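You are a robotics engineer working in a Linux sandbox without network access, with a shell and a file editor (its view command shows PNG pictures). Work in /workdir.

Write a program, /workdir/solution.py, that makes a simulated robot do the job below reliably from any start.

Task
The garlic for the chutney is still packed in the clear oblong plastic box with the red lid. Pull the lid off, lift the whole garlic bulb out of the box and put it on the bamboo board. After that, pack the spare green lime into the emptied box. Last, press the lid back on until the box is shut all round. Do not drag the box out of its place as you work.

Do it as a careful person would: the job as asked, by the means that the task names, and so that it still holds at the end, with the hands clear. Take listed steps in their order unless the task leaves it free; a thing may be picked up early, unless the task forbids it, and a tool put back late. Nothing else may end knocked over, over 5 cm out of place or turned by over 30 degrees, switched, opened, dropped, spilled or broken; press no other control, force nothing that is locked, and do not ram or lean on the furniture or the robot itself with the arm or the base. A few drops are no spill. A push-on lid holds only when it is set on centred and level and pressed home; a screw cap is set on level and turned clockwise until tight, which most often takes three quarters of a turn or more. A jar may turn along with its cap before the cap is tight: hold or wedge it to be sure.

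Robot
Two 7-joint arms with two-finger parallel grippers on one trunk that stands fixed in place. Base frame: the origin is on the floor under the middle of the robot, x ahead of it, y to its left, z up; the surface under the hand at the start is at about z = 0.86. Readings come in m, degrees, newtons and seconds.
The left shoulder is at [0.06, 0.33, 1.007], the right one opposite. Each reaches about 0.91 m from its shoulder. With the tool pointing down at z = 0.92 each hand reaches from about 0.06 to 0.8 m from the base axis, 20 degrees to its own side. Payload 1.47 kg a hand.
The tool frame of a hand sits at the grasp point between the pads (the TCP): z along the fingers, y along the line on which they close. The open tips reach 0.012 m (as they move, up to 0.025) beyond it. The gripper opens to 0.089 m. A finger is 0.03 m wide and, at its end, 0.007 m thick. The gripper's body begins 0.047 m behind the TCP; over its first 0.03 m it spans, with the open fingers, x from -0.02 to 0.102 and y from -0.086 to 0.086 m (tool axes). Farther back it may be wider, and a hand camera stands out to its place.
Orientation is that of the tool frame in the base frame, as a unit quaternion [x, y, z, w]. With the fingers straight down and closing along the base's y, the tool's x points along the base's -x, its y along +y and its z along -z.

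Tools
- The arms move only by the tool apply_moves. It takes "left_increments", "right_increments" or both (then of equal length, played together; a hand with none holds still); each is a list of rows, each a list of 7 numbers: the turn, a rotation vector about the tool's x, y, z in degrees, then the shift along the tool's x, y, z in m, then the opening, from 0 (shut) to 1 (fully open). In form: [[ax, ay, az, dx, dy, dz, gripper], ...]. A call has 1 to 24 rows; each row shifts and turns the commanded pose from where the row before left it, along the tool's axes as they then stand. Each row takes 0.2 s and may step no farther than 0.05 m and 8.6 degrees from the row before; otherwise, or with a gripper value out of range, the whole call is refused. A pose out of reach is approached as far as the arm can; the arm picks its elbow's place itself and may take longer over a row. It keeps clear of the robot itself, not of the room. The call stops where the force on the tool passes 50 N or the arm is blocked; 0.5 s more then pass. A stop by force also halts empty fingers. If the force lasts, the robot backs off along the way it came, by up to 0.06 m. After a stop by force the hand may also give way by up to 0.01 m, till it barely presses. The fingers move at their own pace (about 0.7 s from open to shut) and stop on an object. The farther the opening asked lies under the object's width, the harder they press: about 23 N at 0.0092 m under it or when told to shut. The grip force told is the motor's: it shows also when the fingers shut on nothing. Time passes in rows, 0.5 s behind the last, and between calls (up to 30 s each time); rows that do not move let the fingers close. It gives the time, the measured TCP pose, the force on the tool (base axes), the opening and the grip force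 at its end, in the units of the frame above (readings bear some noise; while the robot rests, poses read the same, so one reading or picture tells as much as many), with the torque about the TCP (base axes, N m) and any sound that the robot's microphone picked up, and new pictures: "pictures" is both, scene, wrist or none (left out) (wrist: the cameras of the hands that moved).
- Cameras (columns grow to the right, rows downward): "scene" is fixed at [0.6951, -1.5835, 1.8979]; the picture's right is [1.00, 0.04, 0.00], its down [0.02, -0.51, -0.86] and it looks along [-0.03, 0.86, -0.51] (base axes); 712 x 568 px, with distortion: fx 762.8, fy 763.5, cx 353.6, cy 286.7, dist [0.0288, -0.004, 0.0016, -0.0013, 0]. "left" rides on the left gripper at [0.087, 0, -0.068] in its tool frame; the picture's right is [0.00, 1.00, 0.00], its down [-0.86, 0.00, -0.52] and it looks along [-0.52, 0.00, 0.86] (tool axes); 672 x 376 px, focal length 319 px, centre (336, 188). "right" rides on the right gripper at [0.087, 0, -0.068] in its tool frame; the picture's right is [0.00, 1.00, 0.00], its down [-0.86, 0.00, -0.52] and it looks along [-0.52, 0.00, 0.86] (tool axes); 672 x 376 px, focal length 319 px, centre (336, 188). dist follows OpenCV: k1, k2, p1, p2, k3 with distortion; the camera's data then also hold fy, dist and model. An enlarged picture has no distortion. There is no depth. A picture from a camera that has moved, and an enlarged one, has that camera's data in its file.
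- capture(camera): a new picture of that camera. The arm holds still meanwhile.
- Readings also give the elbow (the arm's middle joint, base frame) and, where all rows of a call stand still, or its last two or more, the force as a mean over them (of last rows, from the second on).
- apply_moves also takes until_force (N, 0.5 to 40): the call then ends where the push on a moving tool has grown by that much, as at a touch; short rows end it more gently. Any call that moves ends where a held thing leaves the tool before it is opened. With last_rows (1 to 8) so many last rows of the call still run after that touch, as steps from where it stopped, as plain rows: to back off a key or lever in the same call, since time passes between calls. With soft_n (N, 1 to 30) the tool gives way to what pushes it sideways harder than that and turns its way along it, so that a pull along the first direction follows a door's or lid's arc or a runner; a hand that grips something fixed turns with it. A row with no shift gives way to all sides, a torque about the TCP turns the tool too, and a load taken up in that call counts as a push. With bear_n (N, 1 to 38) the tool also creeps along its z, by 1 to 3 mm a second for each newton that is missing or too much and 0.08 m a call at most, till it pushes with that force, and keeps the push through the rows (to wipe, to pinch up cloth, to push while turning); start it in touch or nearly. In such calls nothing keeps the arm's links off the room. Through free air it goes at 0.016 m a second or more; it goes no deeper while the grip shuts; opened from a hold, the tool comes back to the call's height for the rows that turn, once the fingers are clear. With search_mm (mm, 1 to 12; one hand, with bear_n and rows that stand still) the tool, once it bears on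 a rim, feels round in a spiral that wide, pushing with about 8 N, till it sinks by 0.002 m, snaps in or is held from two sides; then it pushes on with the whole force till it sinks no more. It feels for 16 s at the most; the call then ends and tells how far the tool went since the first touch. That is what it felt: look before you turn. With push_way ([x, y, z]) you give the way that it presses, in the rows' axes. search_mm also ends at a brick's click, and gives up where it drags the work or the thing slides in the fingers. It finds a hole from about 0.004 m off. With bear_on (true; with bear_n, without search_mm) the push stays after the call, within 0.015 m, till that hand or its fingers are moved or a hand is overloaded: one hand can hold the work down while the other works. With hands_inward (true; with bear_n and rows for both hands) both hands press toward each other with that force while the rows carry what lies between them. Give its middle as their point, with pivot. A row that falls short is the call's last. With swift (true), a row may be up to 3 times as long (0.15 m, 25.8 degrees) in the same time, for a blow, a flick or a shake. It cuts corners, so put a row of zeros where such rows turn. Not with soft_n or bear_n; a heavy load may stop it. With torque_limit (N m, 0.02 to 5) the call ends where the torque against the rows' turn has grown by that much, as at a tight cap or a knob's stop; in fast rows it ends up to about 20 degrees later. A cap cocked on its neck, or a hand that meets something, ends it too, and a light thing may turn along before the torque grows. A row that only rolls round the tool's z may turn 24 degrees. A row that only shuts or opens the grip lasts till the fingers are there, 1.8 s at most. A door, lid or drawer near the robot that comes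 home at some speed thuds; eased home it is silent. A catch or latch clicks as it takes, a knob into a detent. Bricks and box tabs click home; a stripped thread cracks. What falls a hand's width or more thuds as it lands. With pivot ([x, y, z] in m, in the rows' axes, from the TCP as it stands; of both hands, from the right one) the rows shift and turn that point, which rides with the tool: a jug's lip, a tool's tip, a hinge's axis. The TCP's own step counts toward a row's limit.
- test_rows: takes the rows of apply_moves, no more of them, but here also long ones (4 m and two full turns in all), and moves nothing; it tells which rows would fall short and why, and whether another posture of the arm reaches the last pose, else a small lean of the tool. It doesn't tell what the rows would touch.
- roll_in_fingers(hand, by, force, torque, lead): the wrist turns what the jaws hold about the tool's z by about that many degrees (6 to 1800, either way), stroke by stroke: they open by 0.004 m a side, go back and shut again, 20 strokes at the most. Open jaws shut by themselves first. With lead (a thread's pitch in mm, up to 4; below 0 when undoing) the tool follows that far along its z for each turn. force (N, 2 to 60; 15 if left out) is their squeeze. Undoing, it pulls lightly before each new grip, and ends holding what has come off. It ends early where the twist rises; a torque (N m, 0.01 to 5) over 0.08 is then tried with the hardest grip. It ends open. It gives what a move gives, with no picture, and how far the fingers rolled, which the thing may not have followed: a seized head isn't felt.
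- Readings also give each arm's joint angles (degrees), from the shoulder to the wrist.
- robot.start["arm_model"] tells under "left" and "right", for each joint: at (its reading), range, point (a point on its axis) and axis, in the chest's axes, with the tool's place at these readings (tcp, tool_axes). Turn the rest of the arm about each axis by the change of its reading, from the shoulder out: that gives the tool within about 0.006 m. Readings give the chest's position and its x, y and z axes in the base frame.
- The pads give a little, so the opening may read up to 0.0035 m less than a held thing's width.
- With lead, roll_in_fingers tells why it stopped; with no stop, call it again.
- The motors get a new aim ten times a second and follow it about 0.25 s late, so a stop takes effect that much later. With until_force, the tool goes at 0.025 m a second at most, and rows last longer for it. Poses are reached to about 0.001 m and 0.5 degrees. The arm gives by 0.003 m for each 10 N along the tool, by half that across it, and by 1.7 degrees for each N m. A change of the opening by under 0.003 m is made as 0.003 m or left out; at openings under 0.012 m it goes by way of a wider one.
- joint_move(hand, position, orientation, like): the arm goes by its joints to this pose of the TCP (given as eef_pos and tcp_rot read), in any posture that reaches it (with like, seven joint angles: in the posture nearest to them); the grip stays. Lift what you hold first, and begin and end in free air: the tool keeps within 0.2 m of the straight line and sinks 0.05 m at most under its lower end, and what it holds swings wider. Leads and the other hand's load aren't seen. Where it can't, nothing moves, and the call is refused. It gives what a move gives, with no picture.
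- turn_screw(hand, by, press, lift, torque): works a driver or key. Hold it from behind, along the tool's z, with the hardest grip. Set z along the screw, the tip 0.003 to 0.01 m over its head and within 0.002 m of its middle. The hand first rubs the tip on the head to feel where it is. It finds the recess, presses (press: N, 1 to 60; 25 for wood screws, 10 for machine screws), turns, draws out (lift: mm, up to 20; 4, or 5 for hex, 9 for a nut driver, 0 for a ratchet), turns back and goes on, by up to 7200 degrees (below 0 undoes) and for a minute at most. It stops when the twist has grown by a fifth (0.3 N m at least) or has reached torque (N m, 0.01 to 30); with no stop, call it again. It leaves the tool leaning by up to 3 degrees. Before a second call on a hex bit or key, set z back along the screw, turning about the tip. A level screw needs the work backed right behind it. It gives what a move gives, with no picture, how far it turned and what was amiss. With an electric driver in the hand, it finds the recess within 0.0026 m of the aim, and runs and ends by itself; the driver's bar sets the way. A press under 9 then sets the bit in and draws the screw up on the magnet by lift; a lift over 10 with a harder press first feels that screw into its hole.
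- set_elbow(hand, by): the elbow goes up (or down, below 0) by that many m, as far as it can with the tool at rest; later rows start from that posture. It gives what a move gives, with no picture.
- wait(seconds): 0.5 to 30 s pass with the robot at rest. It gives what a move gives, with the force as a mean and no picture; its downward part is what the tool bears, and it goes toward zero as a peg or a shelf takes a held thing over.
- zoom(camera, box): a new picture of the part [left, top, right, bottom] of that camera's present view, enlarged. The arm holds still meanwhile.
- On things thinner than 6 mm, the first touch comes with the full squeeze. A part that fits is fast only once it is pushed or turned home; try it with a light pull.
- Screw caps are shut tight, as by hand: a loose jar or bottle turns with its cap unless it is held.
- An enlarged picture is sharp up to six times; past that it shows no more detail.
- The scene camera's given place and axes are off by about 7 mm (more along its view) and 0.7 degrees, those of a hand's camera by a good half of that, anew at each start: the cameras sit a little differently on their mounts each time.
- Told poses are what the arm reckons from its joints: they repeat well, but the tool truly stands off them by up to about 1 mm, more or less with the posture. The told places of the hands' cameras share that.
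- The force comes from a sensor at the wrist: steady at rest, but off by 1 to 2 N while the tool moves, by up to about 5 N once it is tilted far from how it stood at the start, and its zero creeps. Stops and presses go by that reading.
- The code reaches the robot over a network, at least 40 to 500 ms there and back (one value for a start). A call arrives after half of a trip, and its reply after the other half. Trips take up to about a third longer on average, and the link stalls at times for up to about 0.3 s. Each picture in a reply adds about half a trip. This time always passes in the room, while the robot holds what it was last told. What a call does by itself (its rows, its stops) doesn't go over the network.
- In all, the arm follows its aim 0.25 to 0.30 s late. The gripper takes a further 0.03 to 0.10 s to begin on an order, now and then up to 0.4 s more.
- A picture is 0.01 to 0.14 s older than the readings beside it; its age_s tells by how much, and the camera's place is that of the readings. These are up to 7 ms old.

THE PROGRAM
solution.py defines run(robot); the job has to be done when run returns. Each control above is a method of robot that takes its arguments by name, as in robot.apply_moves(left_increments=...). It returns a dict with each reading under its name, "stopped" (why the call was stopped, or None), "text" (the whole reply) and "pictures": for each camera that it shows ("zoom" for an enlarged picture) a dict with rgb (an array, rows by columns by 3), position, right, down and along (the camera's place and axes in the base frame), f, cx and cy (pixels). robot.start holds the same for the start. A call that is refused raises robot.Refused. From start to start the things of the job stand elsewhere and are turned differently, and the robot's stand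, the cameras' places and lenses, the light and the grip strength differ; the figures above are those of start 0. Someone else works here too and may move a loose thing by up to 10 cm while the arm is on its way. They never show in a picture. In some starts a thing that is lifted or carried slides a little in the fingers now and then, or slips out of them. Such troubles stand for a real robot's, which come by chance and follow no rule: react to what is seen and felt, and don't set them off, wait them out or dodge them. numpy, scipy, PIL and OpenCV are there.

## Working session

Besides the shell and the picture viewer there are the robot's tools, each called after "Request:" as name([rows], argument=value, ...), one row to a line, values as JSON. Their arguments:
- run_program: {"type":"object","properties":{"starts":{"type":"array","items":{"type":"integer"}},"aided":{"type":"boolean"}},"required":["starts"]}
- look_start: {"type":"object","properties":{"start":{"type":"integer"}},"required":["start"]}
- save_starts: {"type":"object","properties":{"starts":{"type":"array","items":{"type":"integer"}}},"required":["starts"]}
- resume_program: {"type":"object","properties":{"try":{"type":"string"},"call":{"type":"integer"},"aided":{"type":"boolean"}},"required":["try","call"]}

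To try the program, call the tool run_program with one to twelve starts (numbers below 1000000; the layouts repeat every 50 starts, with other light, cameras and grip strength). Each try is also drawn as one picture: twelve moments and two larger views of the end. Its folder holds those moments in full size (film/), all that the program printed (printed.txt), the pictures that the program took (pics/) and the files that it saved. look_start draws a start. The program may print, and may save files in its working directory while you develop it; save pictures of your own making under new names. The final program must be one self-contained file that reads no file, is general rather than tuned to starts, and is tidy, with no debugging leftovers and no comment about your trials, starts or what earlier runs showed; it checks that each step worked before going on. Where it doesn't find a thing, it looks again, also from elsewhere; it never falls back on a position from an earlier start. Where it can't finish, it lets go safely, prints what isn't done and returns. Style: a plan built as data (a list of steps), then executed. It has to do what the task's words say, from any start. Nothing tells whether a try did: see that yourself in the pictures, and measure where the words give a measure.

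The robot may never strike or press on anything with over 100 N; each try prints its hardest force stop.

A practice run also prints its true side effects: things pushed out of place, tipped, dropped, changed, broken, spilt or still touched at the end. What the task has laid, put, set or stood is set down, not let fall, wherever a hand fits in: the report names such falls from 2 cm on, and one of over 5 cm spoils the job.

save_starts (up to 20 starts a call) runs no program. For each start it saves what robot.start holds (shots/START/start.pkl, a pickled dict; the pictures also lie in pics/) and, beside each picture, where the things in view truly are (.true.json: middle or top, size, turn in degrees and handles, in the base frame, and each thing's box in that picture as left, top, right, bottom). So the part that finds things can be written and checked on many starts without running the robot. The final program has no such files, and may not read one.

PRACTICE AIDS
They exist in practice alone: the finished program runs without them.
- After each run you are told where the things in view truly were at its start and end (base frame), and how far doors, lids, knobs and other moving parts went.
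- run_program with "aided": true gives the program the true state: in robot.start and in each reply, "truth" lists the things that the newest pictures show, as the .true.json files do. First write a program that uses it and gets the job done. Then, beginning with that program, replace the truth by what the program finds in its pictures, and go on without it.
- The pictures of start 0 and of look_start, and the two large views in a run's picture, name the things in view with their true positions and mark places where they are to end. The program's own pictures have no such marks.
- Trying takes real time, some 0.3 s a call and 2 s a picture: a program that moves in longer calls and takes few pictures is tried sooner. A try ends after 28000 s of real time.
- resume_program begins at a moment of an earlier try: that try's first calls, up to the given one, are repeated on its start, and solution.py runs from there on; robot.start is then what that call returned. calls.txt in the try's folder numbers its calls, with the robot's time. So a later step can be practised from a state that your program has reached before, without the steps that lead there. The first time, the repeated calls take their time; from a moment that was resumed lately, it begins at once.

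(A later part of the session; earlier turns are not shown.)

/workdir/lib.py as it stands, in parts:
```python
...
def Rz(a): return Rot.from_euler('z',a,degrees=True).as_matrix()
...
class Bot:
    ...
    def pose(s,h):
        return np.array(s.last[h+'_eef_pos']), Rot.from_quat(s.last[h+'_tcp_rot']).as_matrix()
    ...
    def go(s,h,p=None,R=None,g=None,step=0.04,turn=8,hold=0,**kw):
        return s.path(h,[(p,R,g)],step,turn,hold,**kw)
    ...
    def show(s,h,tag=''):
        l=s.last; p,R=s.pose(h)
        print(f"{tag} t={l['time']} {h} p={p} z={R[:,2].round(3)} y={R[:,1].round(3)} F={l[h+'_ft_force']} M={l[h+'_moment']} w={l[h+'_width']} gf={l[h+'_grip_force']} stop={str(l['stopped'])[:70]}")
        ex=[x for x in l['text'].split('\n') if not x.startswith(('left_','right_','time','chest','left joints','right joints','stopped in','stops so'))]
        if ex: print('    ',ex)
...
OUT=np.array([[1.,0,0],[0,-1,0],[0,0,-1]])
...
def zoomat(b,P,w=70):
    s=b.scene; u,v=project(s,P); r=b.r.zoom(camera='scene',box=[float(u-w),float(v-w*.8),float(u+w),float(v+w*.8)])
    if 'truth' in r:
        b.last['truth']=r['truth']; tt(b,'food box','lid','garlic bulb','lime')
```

Request:
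resume_program(try="runs/008_start1", call=72, aided=true)

```text
start 1: the program ran to its end; ended at 227 s after 44 calls; force stops 0; side effects: none; picture: runs/009_start1/film.png
truly, at the start (base frame, m): food box middle [0.58, 0.03, 0.89], turned 0.0 degrees; garlic bulb middle [0.579, 0.029, 0.89], turned -90.0 degrees; bamboo board middle [0.863, -0.115, 0.869], turned -94.0 degrees; lime middle [0.494, 0.385, 0.884]; food box top [0.58, 0.03, 0.864], turned 0.0 degrees; lid middle [0.58, 0.03, 0.919], turned 0.0 degrees
truly, at the end (base frame, m): food box middle [0.586, 0.035, 0.89], turned 0.0 degrees; garlic bulb middle [0.786, 0.056, 0.904], turned 159.0 degrees; bamboo board middle [0.863, -0.115, 0.869], turned -94.0 degrees; lime middle [0.595, 0.026, 0.888]; food box top [0.586, 0.035, 0.864], turned 0.0 degrees; lid middle [0.586, 0.035, 0.921], turned 0.0 degrees; garlic clove middle [0.732, 0.242, 0.87], turned -142.0 degrees; garlic clove middle [0.764, 0.223, 0.87], turned -90.0 degrees; garlic clove middle [0.738, 0.279, 0.87], turned 126.0 degrees; small steel plate middle [0.76, 0.255, 0.868], turned -90.0 degrees; garlic clove middle [0.79, 0.249, 0.87], turned 2.0 degrees; garlic clove middle [0.775, 0.281, 0.87], turned 94.0 degrees; small steel bowl middle [0.73, 0.435, 0.88], turned -90.0 degrees; tempering pan middle [0.812, -0.169, 0.917], turned -90.0 degrees; small steel bowl middle [0.82, 0.38, 0.88], turned -90.0 degrees; top left counter drawer middle [0.753, 0.239, 0.741], slid to 0.0 (shut 0.0, open 0.705)
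truly, parts that move: top left counter drawer slides from 0 (shut) to 705 (open) mm: 0 at the start, 0 to 0 on the way, 0 at the end
op=None
   T food box [0.584, 0.034, 0.89] 0.0 0 [0.86, 0.921]
   T lid [0.584, 0.034, 0.921] 0.0 0 [0.912, 0.929]
   T garlic bulb [0.786, 0.056, 0.904] 159.0 3 [0.876, 0.932]
   T lime [0.594, 0.025, 0.888] None None None
PRESS 0.045 0 20
 t=207.2 right p=[0.6257 0.0296 0.9555] z=[ 0.     0.006 -1.   ] y=[-0.002 -1.    -0.006] F=[-0.1, -0.8, -0.3] M=[0.13, -0.02, 0.01] w=0.0 gf=22.0 stop=None
 t=210.5 right p=[0.6261 0.0303 0.9494] z=[ 0.002 -0.002 -1.   ] y=[-0.    -1.     0.002] F=[0.5, -0.3, 1.7] M=[0.08, 0.0, 0.01] w=0.0 gf=22.6 stop=stopped in row 13 (right hand): the force on the tool changed by as mu
 t=211.4 right p=[0.6245 0.029  0.9586] z=[-0.002 -0.002 -1.   ] y=[ 0.    -1.     0.002] F=[0.0, -0.5, -0.5] M=[0.09, 0.0, 0.01] w=0.0 gf=22.5 stop=None
 t=214.7 right p=[0.624  0.0303 0.9495] z=[ 0.    -0.002 -1.   ] y=[ 0.    -1.     0.002] F=[0.0, -0.8, 0.6] M=[0.13, -0.02, 0.01] w=0.0 gf=22.4 stop=stopped in row 13 (right hand): the force on the tool changed by as mu
 t=215.6 right p=[0.625  0.0296 0.9594] z=[ 0.    -0.002 -1.   ] y=[ 0.    -1.     0.002] F=[-0.1, -0.7, -0.2] M=[0.1, 0.0, 0.01] w=0.0 gf=22.3 stop=None
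   T food box [0.585, 0.034, 0.89] 0.0 0 [0.86, 0.921]
   T lid [0.585, 0.034, 0.921] 0.0 0 [0.912, 0.929]
   T garlic bulb [0.786, 0.056, 0.904] 159.0 3 [0.876, 0.932]
   T lime [0.594, 0.026, 0.888] None None None
PRESS 0 0 30
 t=217.0 right p=[0.5797 0.0305 0.9563] z=[ 0.    -0.002 -1.   ] y=[ 0.    -1.     0.002] F=[0.0, -0.5, -0.1] M=[0.08, 0.01, 0.03] w=0.0 gf=21.8 stop=None
 t=221.3 right p=[0.5811 0.0312 0.9495] z=[ 0.004  0.014 -1.   ] y=[ 0.004 -1.    -0.014] F=[-0.5, -0.7, 1.6] M=[0.06, 0.01, 0.02] w=0.0 gf=21.9 stop=stopped in row 18 (right hand): the force on the tool changed by as mu
 t=222.4 right p=[0.5784 0.0294 0.9588] z=[-0.006 -0.008 -1.   ] y=[ 0.004 -1.     0.008] F=[-0.3, -0.3, -0.1] M=[0.06, -0.04, 0.01] w=0.0 gf=22.6 stop=None
 t=225.6 right p=[0.5801 0.0294 0.9495] z=[ 0.002 -0.006 -1.   ] y=[-0.006 -1.     0.006] F=[0.3, -0.2, 0.4] M=[0.03, 0.04, 0.02] w=0.0 gf=21.6 stop=stopped in row 13 (right hand): the force on the tool changed by as mu
 t=226.5 right p=[0.5799 0.0299 0.9595] z=[-0.002  0.002 -1.   ] y=[ 0.004 -1.    -0.002] F=[0.0, -0.5, -0.3] M=[0.09, -0.01, 0.02] w=0.0 gf=22.8 stop=None
   T food box [0.586, 0.035, 0.89] 0.0 0 [0.86, 0.921]
   T lid [0.586, 0.035, 0.921] 0.0 0 [0.912, 0.929]
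   T garlic bulb [0.786, 0.056, 0.904] 159.0 3 [0.876, 0.932]
   T lime [0.595, 0.026, 0.888] None None None
```

```bash
cd /workdir; d=$(ls -d runs/* | tail -1); echo $d; cut -c1-230 $d/printed.txt | grep -v "T lime\|T garlic\|0.9[56][0-9]*\] .*stop=None"; ls $d/pics | grep png | tail -9
```

```text
runs/009_start1
   T food box [0.58, 0.03, 0.89] 0.0 0 [0.86, 0.921]
   T lid [0.58, 0.03, 0.921] 0.0 0 [0.912, 0.929]
PRESS 0 0 6
 t=160.4 right p=[0.5805 0.0305 0.9494] z=[ 0.     0.002 -1.   ] y=[ 0.    -1.    -0.002] F=[-0.3, -0.5, 1.1] M=[0.06, -0.03, 0.01] w=0.0 gf=22.1 stop=stopped in row 8 (right hand): the force on the tool changed by as muc
     ['heard: snap']
 t=165.0 right p=[0.5795 0.0299 0.9495] z=[ 0.     0.004 -1.   ] y=[ 0.    -1.    -0.004] F=[0.1, -0.3, 0.6] M=[0.05, 0.0, 0.02] w=0.0 gf=21.8 stop=stopped in row 13 (right hand): the force on the tool changed by as mu
   T food box [0.58, 0.03, 0.89] 0.0 0 [0.86, 0.921]
   T lid [0.58, 0.03, 0.921] 0.0 0 [0.912, 0.929]
PRESS 0 0 12
 t=169.9 right p=[0.5804 0.0295 0.9494] z=[ 0.008  0.006 -1.   ] y=[ 0.    -1.    -0.006] F=[-0.4, -0.4, 0.9] M=[0.03, -0.03, 0.01] w=0.0 gf=21.7 stop=stopped in row 11 (right hand): the force on the tool changed by as mu
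 t=174.3 right p=[0.5795 0.0301 0.9496] z=[ 0.    -0.004 -1.   ] y=[ 0.    -1.     0.004] F=[-0.2, -0.4, 0.7] M=[0.08, -0.04, 0.01] w=0.0 gf=22.2 stop=stopped in row 13 (right hand): the force on the tool changed by as mu
   T food box [0.581, 0.031, 0.89] 0.0 0 [0.86, 0.921]
   T lid [0.581, 0.031, 0.921] 0.0 0 [0.912, 0.929]
PRESS 0 0 20
 t=180.1 right p=[0.581  0.0303 0.9495] z=[ 0.006  0.012 -1.   ] y=[ 0.    -1.    -0.012] F=[-0.4, -0.5, 1.1] M=[0.04, 0.01, 0.01] w=0.0 gf=21.6 stop=stopped in row 14 (right hand): the force on the tool changed by as mu
 t=184.3 right p=[0.5805 0.0308 0.9496] z=[-0.002 -0.006 -1.   ] y=[ 0.    -1.     0.006] F=[-0.2, -0.2, 0.7] M=[0.05, -0.06, 0.02] w=0.0 gf=21.8 stop=stopped in row 13 (right hand): the force on the tool changed by as mu
   T food box [0.582, 0.031, 0.89] 0.0 0 [0.86, 0.921]
   T lid [0.582, 0.032, 0.921] 0.0 0 [0.912, 0.929]
PRESS 0 0 30
 t=190.7 right p=[0.5809 0.0306 0.9494] z=[ 0.004  0.008 -1.   ] y=[ 0.    -1.    -0.008] F=[-1.2, -0.9, 2.4] M=[0.06, 0.0, 0.01] w=0.0 gf=22.0 stop=stopped in row 18 (right hand): the force on the tool changed by as mu
 t=194.9 right p=[0.5791 0.0295 0.9494] z=[-0.002 -0.002 -1.   ] y=[ 0.    -1.     0.002] F=[0.2, -0.3, 0.6] M=[0.07, -0.02, 0.01] w=0.0 gf=22.1 stop=stopped in row 13 (right hand): the force on the tool changed by as mu
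   T food box [0.584, 0.033, 0.89] 0.0 0 [0.86, 0.921]
   T lid [0.583, 0.033, 0.921] 0.0 0 [0.912, 0.929]
PRESS -0.045 0 20
 t=200.6 right p=[0.5358 0.0309 0.9494] z=[ 0.002  0.006 -1.   ] y=[ 0.    -1.    -0.006] F=[0.7, -0.3, 1.5] M=[0.04, -0.01, 0.01] w=0.0 gf=23.0 stop=stopped in row 13 (right hand): the force on the tool changed by as mu
 t=204.6 right p=[0.5349 0.0301 0.9495] z=[-0.002 -0.006 -1.   ] y=[ 0.    -1.     0.006] F=[0.2, -0.4, 0.6] M=[0.09, 0.01, 0.01] w=0.0 gf=21.8 stop=stopped in row 12 (right hand): the force on the tool changed by as mu
 t=205.4 right p=[0.535  0.0302 0.96  ] z=[ 0.002  0.006 -1.   ] y=[ 0.    -1.    -0.006] F=[0.3, -0.1, -0.1] M=[0.02, 0.05, 0.01] w=0.0 gf=22.7 stop=None
   T food box [0.584, 0.034, 0.89] 0.0 0 [0.86, 0.921]
   T lid [0.584, 0.034, 0.921] 0.0 0 [0.912, 0.929]
PRESS 0.045 0 20
 t=210.5 right p=[0.6261 0.0303 0.9494] z=[ 0.002 -0.002 -1.   ] y=[-0.    -1.     0.002] F=[0.5, -0.3, 1.7] M=[0.08, 0.0, 0.01] w=0.0 gf=22.6 stop=stopped in row 13 (right hand): the force on the tool changed by as mu
 t=214.7 right p=[0.624  0.0303 0.9495] z=[ 0.    -0.002 -1.   ] y=[ 0.    -1.     0.002] F=[0.0, -0.8, 0.6] M=[0.13, -0.02, 0.01] w=0.0 gf=22.4 stop=stopped in row 13 (right hand): the force on the tool changed by as mu
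   T food box [0.585, 0.034, 0.89] 0.0 0 [0.86, 0.921]
   T lid [0.585, 0.034, 0.921] 0.0 0 [0.912, 0.929]
PRESS 0 0 30
 t=221.3 right p=[0.5811 0.0312 0.9495] z=[ 0.004  0.014 -1.   ] y=[ 0.004 -1.    -0.014] F=[-0.5, -0.7, 1.6] M=[0.06, 0.01, 0.02] w=0.0 gf=21.9 stop=stopped in row 18 (right hand): the force on the tool changed by as mu
 t=225.6 right p=[0.5801 0.0294 0.9495] z=[ 0.002 -0.006 -1.   ] y=[-0.006 -1.     0.006] F=[0.3, -0.2, 0.4] M=[0.03, 0.04, 0.02] w=0.0 gf=21.6 stop=stopped in row 13 (right hand): the force on the tool changed by as mu
   T food box [0.586, 0.035, 0.89] 0.0 0 [0.86, 0.921]
   T lid [0.586, 0.035, 0.921] 0.0 0 [0.912, 0.929]
097_scene.png
098_zoom.png
105_zoom.png
112_zoom.png
119_zoom.png
126_zoom.png
133_zoom.png
139_zoom.png
146_zoom.png
```

```bash
cd /workdir; cat > e7.py <<'E'
def run(robot):
    b=Bot(robot); b.g={'left':1,'right':0}
    c=np.array([0.58,0.03,0])
    b.go('right',c+[0,0,0.956],OUT)
    b.go('right',c+[0,0,0.92],OUT,step=0.002,until_force=10)
    b.go('right',c+[0,0,0.965],OUT)
    zoomat(b,c+[-0.0,0,0.92],70)
    for dx,dy in [(0,0.043),(0,-0.043),(-0.076,0),(0.076,0)]:
        print('PRESS',dx,dy)
        R=OUT if dx==0 else Rz(90)@OUT
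        b.go('right',c+[dx,dy,0.962],R)
        b.go('right',c+[dx,dy,0.93],R,step=0.002,until_force=2)
        b.go('right',c+[dx,dy,0.962],R)
    b.go('right',c+[0,-0.043,0.965],OUT,g=0.35,hold=2)
    b.go('right',c+[0,-0.043,0.94],OUT,step=0.002,until_force=2)
    b.go('right',g=0,hold=3)
    p=b.pose('right')[0]
    b.go('right',p+[0,0,0.02],step=0.004)
    zoomat(b,c+[-0.0,0,0.92],70)
    b.go('right',p,step=0.004)
    zoomat(b,c+[-0.0,0,0.92],70)
    b.go('right',g=0.35,hold=2)
    b.go('right',p+[0,0,0.02])
    b.go('right',c+[0,0,0.96],OUT,g=0,hold=2)
    b.go('right',c+[0,0,0.92],OUT,step=0.002,until_force=15)
    zoomat(b,c+[-0.0,0,0.92],70)
E
cat lib.py e7.py > solution.py
```

```text
(no output)
```

Request:
resume_program(try="runs/008_start1", call=72, aided=true)

```text
start 1: the program ran to its end; ended at 202 s after 29 calls; force stops 0; side effects: food box/cap is still touched; picture: runs/010_start1/film.png
truly, at the start (base frame, m): food box middle [0.58, 0.03, 0.89], turned 0.0 degrees; garlic bulb middle [0.579, 0.029, 0.89], turned -90.0 degrees; bamboo board middle [0.863, -0.115, 0.869], turned -94.0 degrees; lime middle [0.494, 0.385, 0.884]; food box top [0.58, 0.03, 0.864], turned 0.0 degrees; lid middle [0.58, 0.03, 0.919], turned 0.0 degrees
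truly, at the end (base frame, m): food box middle [0.581, 0.03, 0.89], turned 0.0 degrees; garlic bulb middle [0.786, 0.056, 0.904], turned 159.0 degrees; bamboo board middle [0.863, -0.115, 0.869], turned -94.0 degrees; lime middle [0.592, 0.027, 0.887]; food box top [0.581, 0.03, 0.864], turned 0.0 degrees; lid middle [0.581, 0.03, 0.921], turned 0.0 degrees; garlic clove middle [0.732, 0.242, 0.87], turned -142.0 degrees; garlic clove middle [0.764, 0.223, 0.87], turned -90.0 degrees; small steel plate middle [0.76, 0.255, 0.868], turned -90.0 degrees; garlic clove middle [0.738, 0.279, 0.87], turned 126.0 degrees; garlic clove middle [0.79, 0.249, 0.87], turned 2.0 degrees; garlic clove middle [0.775, 0.281, 0.87], turned 94.0 degrees; small steel bowl middle [0.73, 0.435, 0.88], turned -90.0 degrees; tempering pan middle [0.812, -0.169, 0.917], turned -90.0 degrees; small steel bowl middle [0.82, 0.38, 0.88], turned -90.0 degrees; flowered dish middle [0.874, -0.146, 0.892], turned -90.0 degrees
ight hand): the force on the tool changed by as muc
 t=181.6 right p=[0.6545 0.029  0.9572] z=[ 0.001 -0.001 -1.   ] y=[ 1.    -0.003  0.001] F=[-0.3, -0.2, 0.0] M=[0.05, -0.05, 0.01] w=0.0 gf=22.1 stop=None
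     ['right hand out of reach, approached as far as the arm can: row 1 (row 1: the arm is stretched; short by 0.005 m and 0.0 degrees)']
 t=185.2 right p=[ 0.5799 -0.0135  0.9644] z=[ 0.  0. -1.] y=[ 0.002 -1.     0.   ] F=[-0.1, -0.1, 0.1] M=[0.01, 0.0, 0.01] w=0.0307 gf=0.1 stop=None
 t=187.9 right p=[ 0.5802 -0.0134  0.9501] z=[-0.     0.002 -1.   ] y=[ 0.002 -1.    -0.002] F=[-0.3, -0.7, 0.8] M=[0.09, -0.02, 0.02] w=0.0307 gf=0.0 stop=stopped in row 10 (right hand): the force on the tool changed by as mu
 t=189.8 right p=[ 0.5801 -0.0133  0.9505] z=[ 0.  0. -1.] y=[ 0.004 -1.     0.   ] F=[-0.3, 0.1, 1.2] M=[0.05, -0.01, 0.04] w=0.012 gf=27.8 stop=None
 t=191.7 right p=[ 0.58   -0.0134  0.9698] z=[ 0.    -0.002 -1.   ] y=[ 0.002 -1.     0.002] F=[0.0, 0.0, -1.6] M=[-0.08, 0.01, 0.01] w=0.012 gf=28.1 stop=None
   T food box [0.581, 0.029, 0.91] 0.0 0 [0.879, 0.94]
   T lid [0.58, 0.029, 0.94] 0.0 0 [0.931, 0.948]
   T garlic bulb [0.786, 0.056, 0.904] 159.0 3 [0.876, 0.932]
   T lime [0.591, 0.026, 0.907] None None None
 t=193.7 right p=[ 0.5797 -0.0128  0.9503] z=[ 0.  0. -1.] y=[ 0.002 -1.     0.   ] F=[-0.1, -0.5, -0.3] M=[0.05, -0.04, 0.01] w=0.012 gf=28.3 stop=None
   T food box [0.58, 0.03, 0.89] 0.0 0 [0.86, 0.921]
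   T lid [0.58, 0.03, 0.921] 0.0 0 [0.912, 0.929]
   T garlic bulb [0.786, 0.056, 0.904] 159.0 3 [0.876, 0.932]
   T lime [0.591, 0.026, 0.887] None None None
 t=195.4 right p=[ 0.5796 -0.0129  0.9502] z=[ 0.  0. -1.] y=[ 0.002 -1.     0.   ] F=[-0.2, -0.3, 0.0] M=[0.06, -0.03, 0.01] w=0.0307 gf=0.0 stop=None
 t=196.4 right p=[ 0.5799 -0.0143  0.9704] z=[ 0.  0. -1.] y=[ 0.002 -1.     0.   ] F=[-0.2, -0.6, -0.1] M=[0.11, -0.04, 0.02] w=0.0307 gf=0.0 stop=None
 t=197.8 right p=[0.5805 0.03   0.9601] z=[ 0.  0. -1.] y=[ 0.002 -1.     0.   ] F=[-0.1, -0.6, 0.1] M=[0.08, -0.02, 0.02] w=0.0 gf=22.0 stop=None
 t=201.3 right p=[0.5812 0.0311 0.9494] z=[ 0.006  0.008 -1.   ] y=[-0.006 -1.    -0.008] F=[-0.2, -0.6, 1.5] M=[0.07, 0.02, 0.01] w=0.0 gf=22.3 stop=stopped in row 14 (right hand): the force on the tool changed by as mu
   T food box [0.581, 0.03, 0.89] 0.0 0 [0.86, 0.921]
   T lid [0.581, 0.03, 0.921] 0.0 0 [0.912, 0.929]
   T garlic bulb [0.786, 0.056, 0.904] 159.0 3 [0.876, 0.932]
   T lime [0.592, 0.027, 0.887] None None None
```

```bash
cd /workdir; d=$(ls -d runs/* | tail -1); echo $d; cut -c1-200 $d/printed.txt | grep -v "T lime\|T garlic"; ls $d/pics | grep png | tail -9
```

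```text
runs/010_start1
 t=157.9 right p=[0.5802 0.0302 0.956 ] z=[ 0.     0.002 -1.   ] y=[ 0.    -1.    -0.002] F=[-0.1, -0.4, 0.0] M=[0.07, 0.0, 0.01] w=0.0 gf=21.7 stop=None
 t=160.5 right p=[0.5807 0.0306 0.9494] z=[ 0.     0.002 -1.   ] y=[ 0.    -1.    -0.002] F=[-0.4, -0.7, 1.5] M=[0.07, -0.03, 0.01] w=0.0 gf=22.1 stop=stopped in row 10 (right hand): the force on the 
 t=161.7 right p=[0.5789 0.0299 0.9642] z=[-0.002  0.002 -1.   ] y=[-0.    -1.    -0.002] F=[-0.1, -0.2, 0.4] M=[0.04, -0.01, 0.01] w=0.0 gf=22.2 stop=None
     ['heard: snap']
   T food box [0.58, 0.03, 0.89] 0.0 0 [0.86, 0.921]
   T lid [0.58, 0.03, 0.921] 0.0 0 [0.912, 0.929]
PRESS 0 0.043
 t=163.1 right p=[0.5802 0.0719 0.9627] z=[-0.002  0.    -1.   ] y=[-0.002 -1.     0.   ] F=[-0.3, -0.8, 0.3] M=[0.13, -0.04, 0.01] w=0.0 gf=22.0 stop=None
 t=165.1 right p=[0.5806 0.0736 0.9531] z=[-0.002 -0.    -1.   ] y=[ 0. -1.  0.] F=[-0.5, -0.7, 0.8] M=[0.06, -0.06, 0.02] w=0.0 gf=22.0 stop=stopped in row 7 (right hand): the force on the tool chang
 t=166.1 right p=[0.5795 0.073  0.9616] z=[ 0.    -0.006 -1.   ] y=[ 0.    -1.     0.006] F=[-0.4, -0.4, -0.3] M=[0.08, -0.04, 0.01] w=0.0 gf=22.5 stop=None
PRESS 0 -0.043
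 t=167.4 right p=[ 0.5799 -0.0134  0.962 ] z=[ 0.     0.002 -1.   ] y=[ 0.    -1.    -0.002] F=[-0.3, -0.4, 0.0] M=[0.07, -0.04, 0.01] w=0.0 gf=21.9 stop=None
 t=169.4 right p=[ 0.5806 -0.0134  0.9533] z=[ 0.  0. -1.] y=[ 0. -1.  0.] F=[-0.3, -0.5, 0.7] M=[0.09, -0.04, 0.0] w=0.0 gf=21.5 stop=stopped in row 7 (right hand): the force on the tool changed by a
 t=170.3 right p=[ 0.5798 -0.0125  0.9613] z=[ 0.  0. -1.] y=[ 0. -1.  0.] F=[0.1, -0.1, 0.0] M=[0.03, 0.01, 0.01] w=0.0 gf=22.1 stop=None
PRESS -0.076 0
 t=173.4 right p=[0.5042 0.0297 0.9636] z=[ 0.004  0.001 -1.   ] y=[1.    0.003 0.004] F=[0.0, -0.5, -0.1] M=[0.09, 0.0, 0.02] w=0.0 gf=21.8 stop=None
 t=175.5 right p=[0.5041 0.0297 0.9532] z=[ 0.003  0.    -1.   ] y=[1.    0.    0.003] F=[-0.3, -0.6, 0.7] M=[0.08, -0.04, 0.01] w=0.0 gf=22.6 stop=stopped in row 7 (right hand): the force on the tool
 t=176.4 right p=[0.5039 0.0297 0.9615] z=[ 0.003  0.    -1.   ] y=[1.    0.003 0.003] F=[-0.3, -0.6, -0.4] M=[0.07, -0.03, 0.01] w=0.0 gf=22.2 stop=None
PRESS 0.076 0
 t=178.4 right p=[0.6543 0.0284 0.9611] z=[ 0.001  0.007 -1.   ] y=[ 1.    -0.003  0.001] F=[-0.2, -0.3, 0.2] M=[0.05, -0.01, 0.01] w=0.0 gf=22.2 stop=None
 t=180.6 right p=[0.6542 0.0287 0.9535] z=[-0.001  0.007 -1.   ] y=[ 1.    -0.003 -0.001] F=[-0.7, -0.4, 1.0] M=[0.06, 0.0, 0.01] w=0.0 gf=22.5 stop=stopped in row 8 (right hand): the force on the too
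 t=181.6 right p=[0.6545 0.029  0.9572] z=[ 0.001 -0.001 -1.   ] y=[ 1.    -0.003  0.001] F=[-0.3, -0.2, 0.0] M=[0.05, -0.05, 0.01] w=0.0 gf=22.1 stop=None
     ['right hand out of reach, approached as far as the arm can: row 1 (row 1: the arm is stretched; short by 0.005 m and 0.0 degrees)']
 t=185.2 right p=[ 0.5799 -0.0135  0.9644] z=[ 0.  0. -1.] y=[ 0.002 -1.     0.   ] F=[-0.1, -0.1, 0.1] M=[0.01, 0.0, 0.01] w=0.0307 gf=0.1 stop=None
 t=187.9 right p=[ 0.5802 -0.0134  0.9501] z=[-0.     0.002 -1.   ] y=[ 0.002 -1.    -0.002] F=[-0.3, -0.7, 0.8] M=[0.09, -0.02, 0.02] w=0.0307 gf=0.0 stop=stopped in row 10 (right hand): the force on
 t=189.8 right p=[ 0.5801 -0.0133  0.9505] z=[ 0.  0. -1.] y=[ 0.004 -1.     0.   ] F=[-0.3, 0.1, 1.2] M=[0.05, -0.01, 0.04] w=0.012 gf=27.8 stop=None
 t=191.7 right p=[ 0.58   -0.0134  0.9698] z=[ 0.    -0.002 -1.   ] y=[ 0.002 -1.     0.002] F=[0.0, 0.0, -1.6] M=[-0.08, 0.01, 0.01] w=0.012 gf=28.1 stop=None
   T food box [0.581, 0.029, 0.91] 0.0 0 [0.879, 0.94]
   T lid [0.58, 0.029, 0.94] 0.0 0 [0.931, 0.948]
 t=193.7 right p=[ 0.5797 -0.0128  0.9503] z=[ 0.  0. -1.] y=[ 0.002 -1.     0.   ] F=[-0.1, -0.5, -0.3] M=[0.05, -0.04, 0.01] w=0.012 gf=28.3 stop=None
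   T food box [0.58, 0.03, 0.89] 0.0 0 [0.86, 0.921]
   T lid [0.58, 0.03, 0.921] 0.0 0 [0.912, 0.929]
 t=195.4 right p=[ 0.5796 -0.0129  0.9502] z=[ 0.  0. -1.] y=[ 0.002 -1.     0.   ] F=[-0.2, -0.3, 0.0] M=[0.06, -0.03, 0.01] w=0.0307 gf=0.0 stop=None
 t=196.4 right p=[ 0.5799 -0.0143  0.9704] z=[ 0.  0. -1.] y=[ 0.002 -1.     0.   ] F=[-0.2, -0.6, -0.1] M=[0.11, -0.04, 0.02] w=0.0307 gf=0.0 stop=None
 t=197.8 right p=[0.5805 0.03   0.9601] z=[ 0.  0. -1.] y=[ 0.002 -1.     0.   ] F=[-0.1, -0.6, 0.1] M=[0.08, -0.02, 0.02] w=0.0 gf=22.0 stop=None
 t=201.3 right p=[0.5812 0.0311 0.9494] z=[ 0.006  0.008 -1.   ] y=[-0.006 -1.    -0.008] F=[-0.2, -0.6, 1.5] M=[0.07, 0.02, 0.01] w=0.0 gf=22.3 stop=stopped in row 14 (right hand): the force on the t
   T food box [0.581, 0.03, 0.89] 0.0 0 [0.86, 0.921]
   T lid [0.581, 0.03, 0.921] 0.0 0 [0.912, 0.929]
098_scene.png
102_zoom.png
122_zoom.png
124_zoom.png
130_zoom.png
```

```bash
cd /workdir; cat > e8.py <<'E'
def run(robot):
    b=Bot(robot); b.g={'left':1,'right':0}
    c=np.array([0.58,0.03,0])
    b.go('right',c+[0,0,0.952],OUT)
    b.go('right',c+[0,0,0.927],OUT,step=0.02,hold=3)
    zoomat(b,c+[-0.0,0,0.92],70)
    b.last=robot.apply_moves(right_increments=[[0,0,0,0,0,-0.02,0]]*2);b.show('right')
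    b.go('right',c+[0,0,0.956],OUT)
    b.go('right',c+[0,0,0.94],OUT,step=0.001,until_force=2)
    zoomat(b,c+[-0.0,0,0.92],70)
E
cat lib.py e8.py > solution.py
```

```text
(no output)
```

Request:
resume_program(try="runs/008_start1", call=72, aided=true)

```text
start 1: the program ran to its end; ended at 165 s after 8 calls; force stops 0; side effects: food box/cap is still touched; picture: runs/011_start1/film.png
truly, at the start (base frame, m): food box middle [0.58, 0.03, 0.89], turned 0.0 degrees; garlic bulb middle [0.579, 0.029, 0.89], turned -90.0 degrees; bamboo board middle [0.863, -0.115, 0.869], turned -94.0 degrees; lime middle [0.494, 0.385, 0.884]; food box top [0.58, 0.03, 0.864], turned 0.0 degrees; lid middle [0.58, 0.03, 0.919], turned 0.0 degrees
truly, at the end (base frame, m): food box middle [0.579, 0.029, 0.89], turned 0.0 degrees; garlic bulb middle [0.786, 0.056, 0.904], turned 159.0 degrees; bamboo board middle [0.863, -0.115, 0.869], turned -94.0 degrees; lime middle [0.588, 0.02, 0.888]; food box top [0.579, 0.029, 0.864], turned 0.0 degrees; lid middle [0.579, 0.029, 0.919], turned 0.0 degrees; garlic clove middle [0.732, 0.242, 0.87], turned -142.0 degrees; garlic clove middle [0.764, 0.223, 0.87], turned -90.0 degrees; small steel plate middle [0.76, 0.255, 0.868], turned -90.0 degrees; garlic clove middle [0.738, 0.279, 0.87], turned 126.0 degrees; garlic clove middle [0.79, 0.249, 0.87], turned 2.0 degrees; garlic clove middle [0.775, 0.281, 0.87], turned 94.0 degrees; small steel bowl middle [0.73, 0.435, 0.88], turned -90.0 degrees; tempering pan middle [0.812, -0.169, 0.917], turned -90.0 degrees; small steel bowl middle [0.82, 0.38, 0.88], turned -90.0 degrees; flowered dish middle [0.874, -0.146, 0.892], turned -90.0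 degrees
 t=157.9 right p=[0.5804 0.0304 0.9526] z=[ 0.     0.002 -1.   ] y=[ 0.    -1.    -0.002] F=[-0.3, -0.3, 0.0] M=[0.05, -0.03, 0.01] w=0.0 gf=21.7 stop=None
 t=159.7 right p=[0.5816 0.0314 0.9477] z=[ 0.012  0.014 -1.   ] y=[ 0.    -1.    -0.014] F=[-5.5, -4.5, 25.0] M=[-0.04, 0.29, 0.03] w=0.0 gf=22.2 stop=None
     ['heard: snap']
   T food box [0.581, 0.031, 0.89] 0.0 0 [0.86, 0.921]
   T lid [0.581, 0.031, 0.919] 0.0 0 [0.911, 0.928]
   T garlic bulb [0.786, 0.056, 0.904] 159.0 3 [0.876, 0.932]
   T lime [0.591, 0.022, 0.887] None None None
 t=161.2 right p=[0.5792 0.03   0.9673] z=[ 0.002  0.004 -1.   ] y=[ 0.    -1.    -0.004] F=[-0.2, -0.7, 0.1] M=[0.12, -0.03, 0.0] w=0.0 gf=22.2 stop=None
 t=162.1 right p=[0.581  0.03   0.9557] z=[-0.008 -0.002 -1.   ] y=[ 0.    -1.     0.002] F=[-0.1, -0.3, 0.2] M=[0.06, -0.03, 0.01] w=0.0 gf=22.7 stop=None
 t=164.7 right p=[0.5795 0.03   0.9484] z=[-0.004  0.002 -1.   ] y=[-0.    -1.    -0.002] F=[-0.3, -0.6, 0.8] M=[0.07, -0.02, 0.01] w=0.0 gf=22.1 stop=stopped in row 10 (right hand): the force on the tool changed by as mu
   T food box [0.579, 0.029, 0.89] 0.0 0 [0.86, 0.921]
   T lid [0.579, 0.029, 0.919] 0.0 0 [0.911, 0.928]
   T garlic bulb [0.786, 0.056, 0.904] 159.0 3 [0.876, 0.932]
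   T lime [0.588, 0.02, 0.888] None None None
```

```bash
cd /workdir; tail -12 runs/008_start8/calls.txt | tr '\n' ';'; cat > e9.py <<'E'
def run(robot):
    b=Bot(robot); b.g={'left':1,'right':0}
    p=b.pose('right')[0]
    for k in range(1,8):
        b.go('right',p+[0,0,0.011*k],step=0.003)
        zoomat(b,p+[0,0.03,0],110)
        if b.last['stopped']: break
    b.go('right',p+[0,0.06,0.077],step=0.01)
    zoomat(b,p+[0,0.03,0],110)
E
cat lib.py e9.py > solution.py
```

```text
63 140.0 s apply_moves;64 142.5 s apply_moves;65 144.4 s apply_moves;66 146.1 s apply_moves;67 148.4 s apply_moves;68 150.2 s apply_moves;69 152.3 s apply_moves;70 154.0 s apply_moves;71 155.5 s apply_moves;72 157.2 s apply_moves;73 160.5 s apply_moves;74 162.2 s apply_moves;
```

Request:
resume_program(try="runs/008_start8", call=65, aided=true)

```text
start 8: the program ran to its end; ended at 159 s after 15 calls; force stops 0; side effects: none; picture: runs/012_start8/film.png
truly, at the start (base frame, m): food box middle [0.38, 0.03, 0.89], turned 0.0 degrees; garlic bulb middle [0.379, 0.029, 0.89], turned -90.0 degrees; bamboo board middle [0.663, -0.115, 0.869], turned -94.0 degrees; lime middle [0.402, 0.496, 0.884]; food box top [0.38, 0.03, 0.864], turned 0.0 degrees; lid middle [0.38, 0.03, 0.919], turned 0.0 degrees; garlic clove middle [0.532, 0.242, 0.87], turned -142.0 degrees; garlic clove middle [0.538, 0.279, 0.87], turned 126.0 degrees; garlic clove middle [0.564, 0.223, 0.87], turned -90.0 degrees; small steel plate middle [0.56, 0.255, 0.868], turned -90.0 degrees; garlic clove middle [0.575, 0.281, 0.87], turned 94.0 degrees; garlic clove middle [0.59, 0.249, 0.87], turned 2.0 degrees; tempering pan middle [0.612, -0.169, 0.917], turned -90.0 degrees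; small steel bowl middle [0.53, 0.435, 0.88], turned -90.0 degrees; steel spoon middle [0.677, -0.2, 0.93], turned -84.0 degrees
truly, at the end (base frame, m): food box middle [0.38, 0.029, 0.89], turned 0.0 degrees; garlic bulb middle [0.585, 0.053, 0.904], turned 150.0 degrees; bamboo board middle [0.663, -0.115, 0.869], turned -94.0 degrees; lime middle [0.372, 0.021, 0.888]; food box top [0.38, 0.029, 0.864], turned 0.0 degrees; lid middle [0.342, -0.144, 0.878], turned 9.0 degrees; garlic clove middle [0.538, 0.279, 0.87], turned 126.0 degrees; garlic clove middle [0.532, 0.242, 0.87], turned -142.0 degrees; tempering pan middle [0.612, -0.169, 0.917], turned -90.0 degrees; small steel plate middle [0.56, 0.255, 0.868], turned -90.0 degrees; garlic clove middle [0.575, 0.281, 0.87], turned 94.0 degrees; garlic clove middle [0.564, 0.223, 0.87], turned -90.0 degrees; garlic clove middle [0.59, 0.249, 0.87], turned 2.0 degrees; small steel bowl middle [0.53, 0.435, 0.88], turned -90.0 degrees; flowered dish middle [0.674, -0.147, 0.892], turned -90.0 degrees; steel spoon middle [0.677, -0.2, 0.93], turned -84.0 degrees
 0.0 0 [0.86, 0.921]
   T lid [0.356, -0.118, 0.888] 0.0 0 [0.88, 0.897]
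   T garlic bulb [0.585, 0.053, 0.904] 150.0 3 [0.876, 0.932]
   T lime [0.372, 0.021, 0.888] None None None
 t=149.1 right p=[ 0.3571 -0.161   0.9304] z=[ 0.004 -0.006 -1.   ] y=[-0.008 -1.     0.006] F=[0.1, 0.2, -0.4] M=[-0.04, 0.02, 0.0] w=0.012 gf=28.2 stop=None
   T food box [0.38, 0.029, 0.89] 0.0 0 [0.86, 0.921]
   T lid [0.357, -0.118, 0.901] 0.0 0 [0.892, 0.909]
   T garlic bulb [0.585, 0.053, 0.904] 150.0 3 [0.876, 0.932]
   T lime [0.372, 0.021, 0.888] None None None
 t=150.9 right p=[ 0.3571 -0.161   0.9407] z=[ 0.006 -0.006 -1.   ] y=[-0.008 -1.     0.006] F=[-0.2, -0.1, -0.7] M=[0.01, -0.04, -0.01] w=0.012 gf=27.9 stop=None
   T food box [0.38, 0.029, 0.89] 0.0 0 [0.86, 0.921]
   T lid [0.357, -0.118, 0.911] 0.0 0 [0.902, 0.92]
   T garlic bulb [0.585, 0.053, 0.904] 150.0 3 [0.876, 0.932]
   T lime [0.372, 0.021, 0.888] None None None
 t=152.7 right p=[ 0.3569 -0.1605  0.9527] z=[ 0.006 -0.006 -1.   ] y=[-0.008 -1.     0.006] F=[0.0, 0.2, -0.4] M=[-0.04, 0.01, -0.01] w=0.012 gf=28.0 stop=None
   T food box [0.38, 0.029, 0.89] 0.0 0 [0.86, 0.921]
   T lid [0.357, -0.118, 0.923] 0.0 0 [0.914, 0.932]
   T garlic bulb [0.585, 0.053, 0.904] 150.0 3 [0.876, 0.932]
   T lime [0.372, 0.021, 0.888] None None None
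 t=154.5 right p=[ 0.3577 -0.1608  0.9621] z=[ 0.004 -0.006 -1.   ] y=[-0.008 -1.     0.006] F=[0.2, 0.0, -0.5] M=[-0.02, 0.03, -0.01] w=0.012 gf=28.6 stop=None
   T food box [0.38, 0.029, 0.89] 0.0 0 [0.86, 0.921]
   T lid [0.358, -0.118, 0.932] 0.0 0 [0.924, 0.941]
   T garlic bulb [0.585, 0.053, 0.904] 150.0 3 [0.876, 0.932]
   T lime [0.372, 0.021, 0.888] None None None
 t=156.4 right p=[ 0.3565 -0.1607  0.9746] z=[ 0.006 -0.004 -1.   ] y=[-0.008 -1.     0.004] F=[0.2, -0.2, -0.3] M=[0.03, 0.03, -0.01] w=0.0 gf=22.0 stop=stopped in row 5 (right hand): the held thing left the tool; the comma
   T food box [0.38, 0.029, 0.89] 0.0 0 [0.86, 0.921]
   T lid [0.342, -0.144, 0.878] 9.0 0 [0.87, 0.887]
   T garlic bulb [0.585, 0.053, 0.904] 150.0 3 [0.876, 0.932]
   T lime [0.372, 0.021, 0.888] None None None
 t=158.8 right p=[ 0.3561 -0.1     0.985 ] z=[ 0.004 -0.006 -1.   ] y=[-0.008 -1.     0.006] F=[0.4, 0.0, -0.1] M=[0.0, 0.07, 0.01] w=0.0 gf=22.4 stop=None
   T food box [0.38, 0.029, 0.89] 0.0 0 [0.86, 0.921]
   T lid [0.342, -0.144, 0.878] 9.0 0 [0.87, 0.887]
   T garlic bulb [0.585, 0.053, 0.904] 150.0 3 [0.876, 0.932]
   T lime [0.372, 0.021, 0.888] None None None
```

```bash
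cd /workdir; d=$(ls -d runs/* | tail -1); echo $d; cut -c1-200 $d/printed.txt | grep -v "T lime\|T garlic\|T food"; ls $d/pics | grep png | tail -9
```

```text
runs/012_start8
 t=146.4 right p=[ 0.3566 -0.1607  0.9181] z=[ 0.004 -0.006 -1.   ] y=[-0.008 -1.     0.006] F=[0.1, 0.1, -0.6] M=[-0.03, 0.02, -0.01] w=0.012 gf=28.1 stop=None
   T lid [0.356, -0.118, 0.888] 0.0 0 [0.88, 0.897]
 t=149.1 right p=[ 0.3571 -0.161   0.9304] z=[ 0.004 -0.006 -1.   ] y=[-0.008 -1.     0.006] F=[0.1, 0.2, -0.4] M=[-0.04, 0.02, 0.0] w=0.012 gf=28.2 stop=None
   T lid [0.357, -0.118, 0.901] 0.0 0 [0.892, 0.909]
 t=150.9 right p=[ 0.3571 -0.161   0.9407] z=[ 0.006 -0.006 -1.   ] y=[-0.008 -1.     0.006] F=[-0.2, -0.1, -0.7] M=[0.01, -0.04, -0.01] w=0.012 gf=27.9 stop=None
   T lid [0.357, -0.118, 0.911] 0.0 0 [0.902, 0.92]
 t=152.7 right p=[ 0.3569 -0.1605  0.9527] z=[ 0.006 -0.006 -1.   ] y=[-0.008 -1.     0.006] F=[0.0, 0.2, -0.4] M=[-0.04, 0.01, -0.01] w=0.012 gf=28.0 stop=None
   T lid [0.357, -0.118, 0.923] 0.0 0 [0.914, 0.932]
 t=154.5 right p=[ 0.3577 -0.1608  0.9621] z=[ 0.004 -0.006 -1.   ] y=[-0.008 -1.     0.006] F=[0.2, 0.0, -0.5] M=[-0.02, 0.03, -0.01] w=0.012 gf=28.6 stop=None
   T lid [0.358, -0.118, 0.932] 0.0 0 [0.924, 0.941]
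 t=156.4 right p=[ 0.3565 -0.1607  0.9746] z=[ 0.006 -0.004 -1.   ] y=[-0.008 -1.     0.004] F=[0.2, -0.2, -0.3] M=[0.03, 0.03, -0.01] w=0.0 gf=22.0 stop=stopped in row 5 (right hand): the held thing 
   T lid [0.342, -0.144, 0.878] 9.0 0 [0.87, 0.887]
 t=158.8 right p=[ 0.3561 -0.1     0.985 ] z=[ 0.004 -0.006 -1.   ] y=[-0.008 -1.     0.006] F=[0.4, 0.0, -0.1] M=[0.0, 0.07, 0.01] w=0.0 gf=22.4 stop=None
   T lid [0.342, -0.144, 0.878] 9.0 0 [0.87, 0.887]
089_scene.png
091_zoom.png
093_zoom.png
095_zoom.png
098_zoom.png
100_zoom.png
102_zoom.png
104_zoom.png
```

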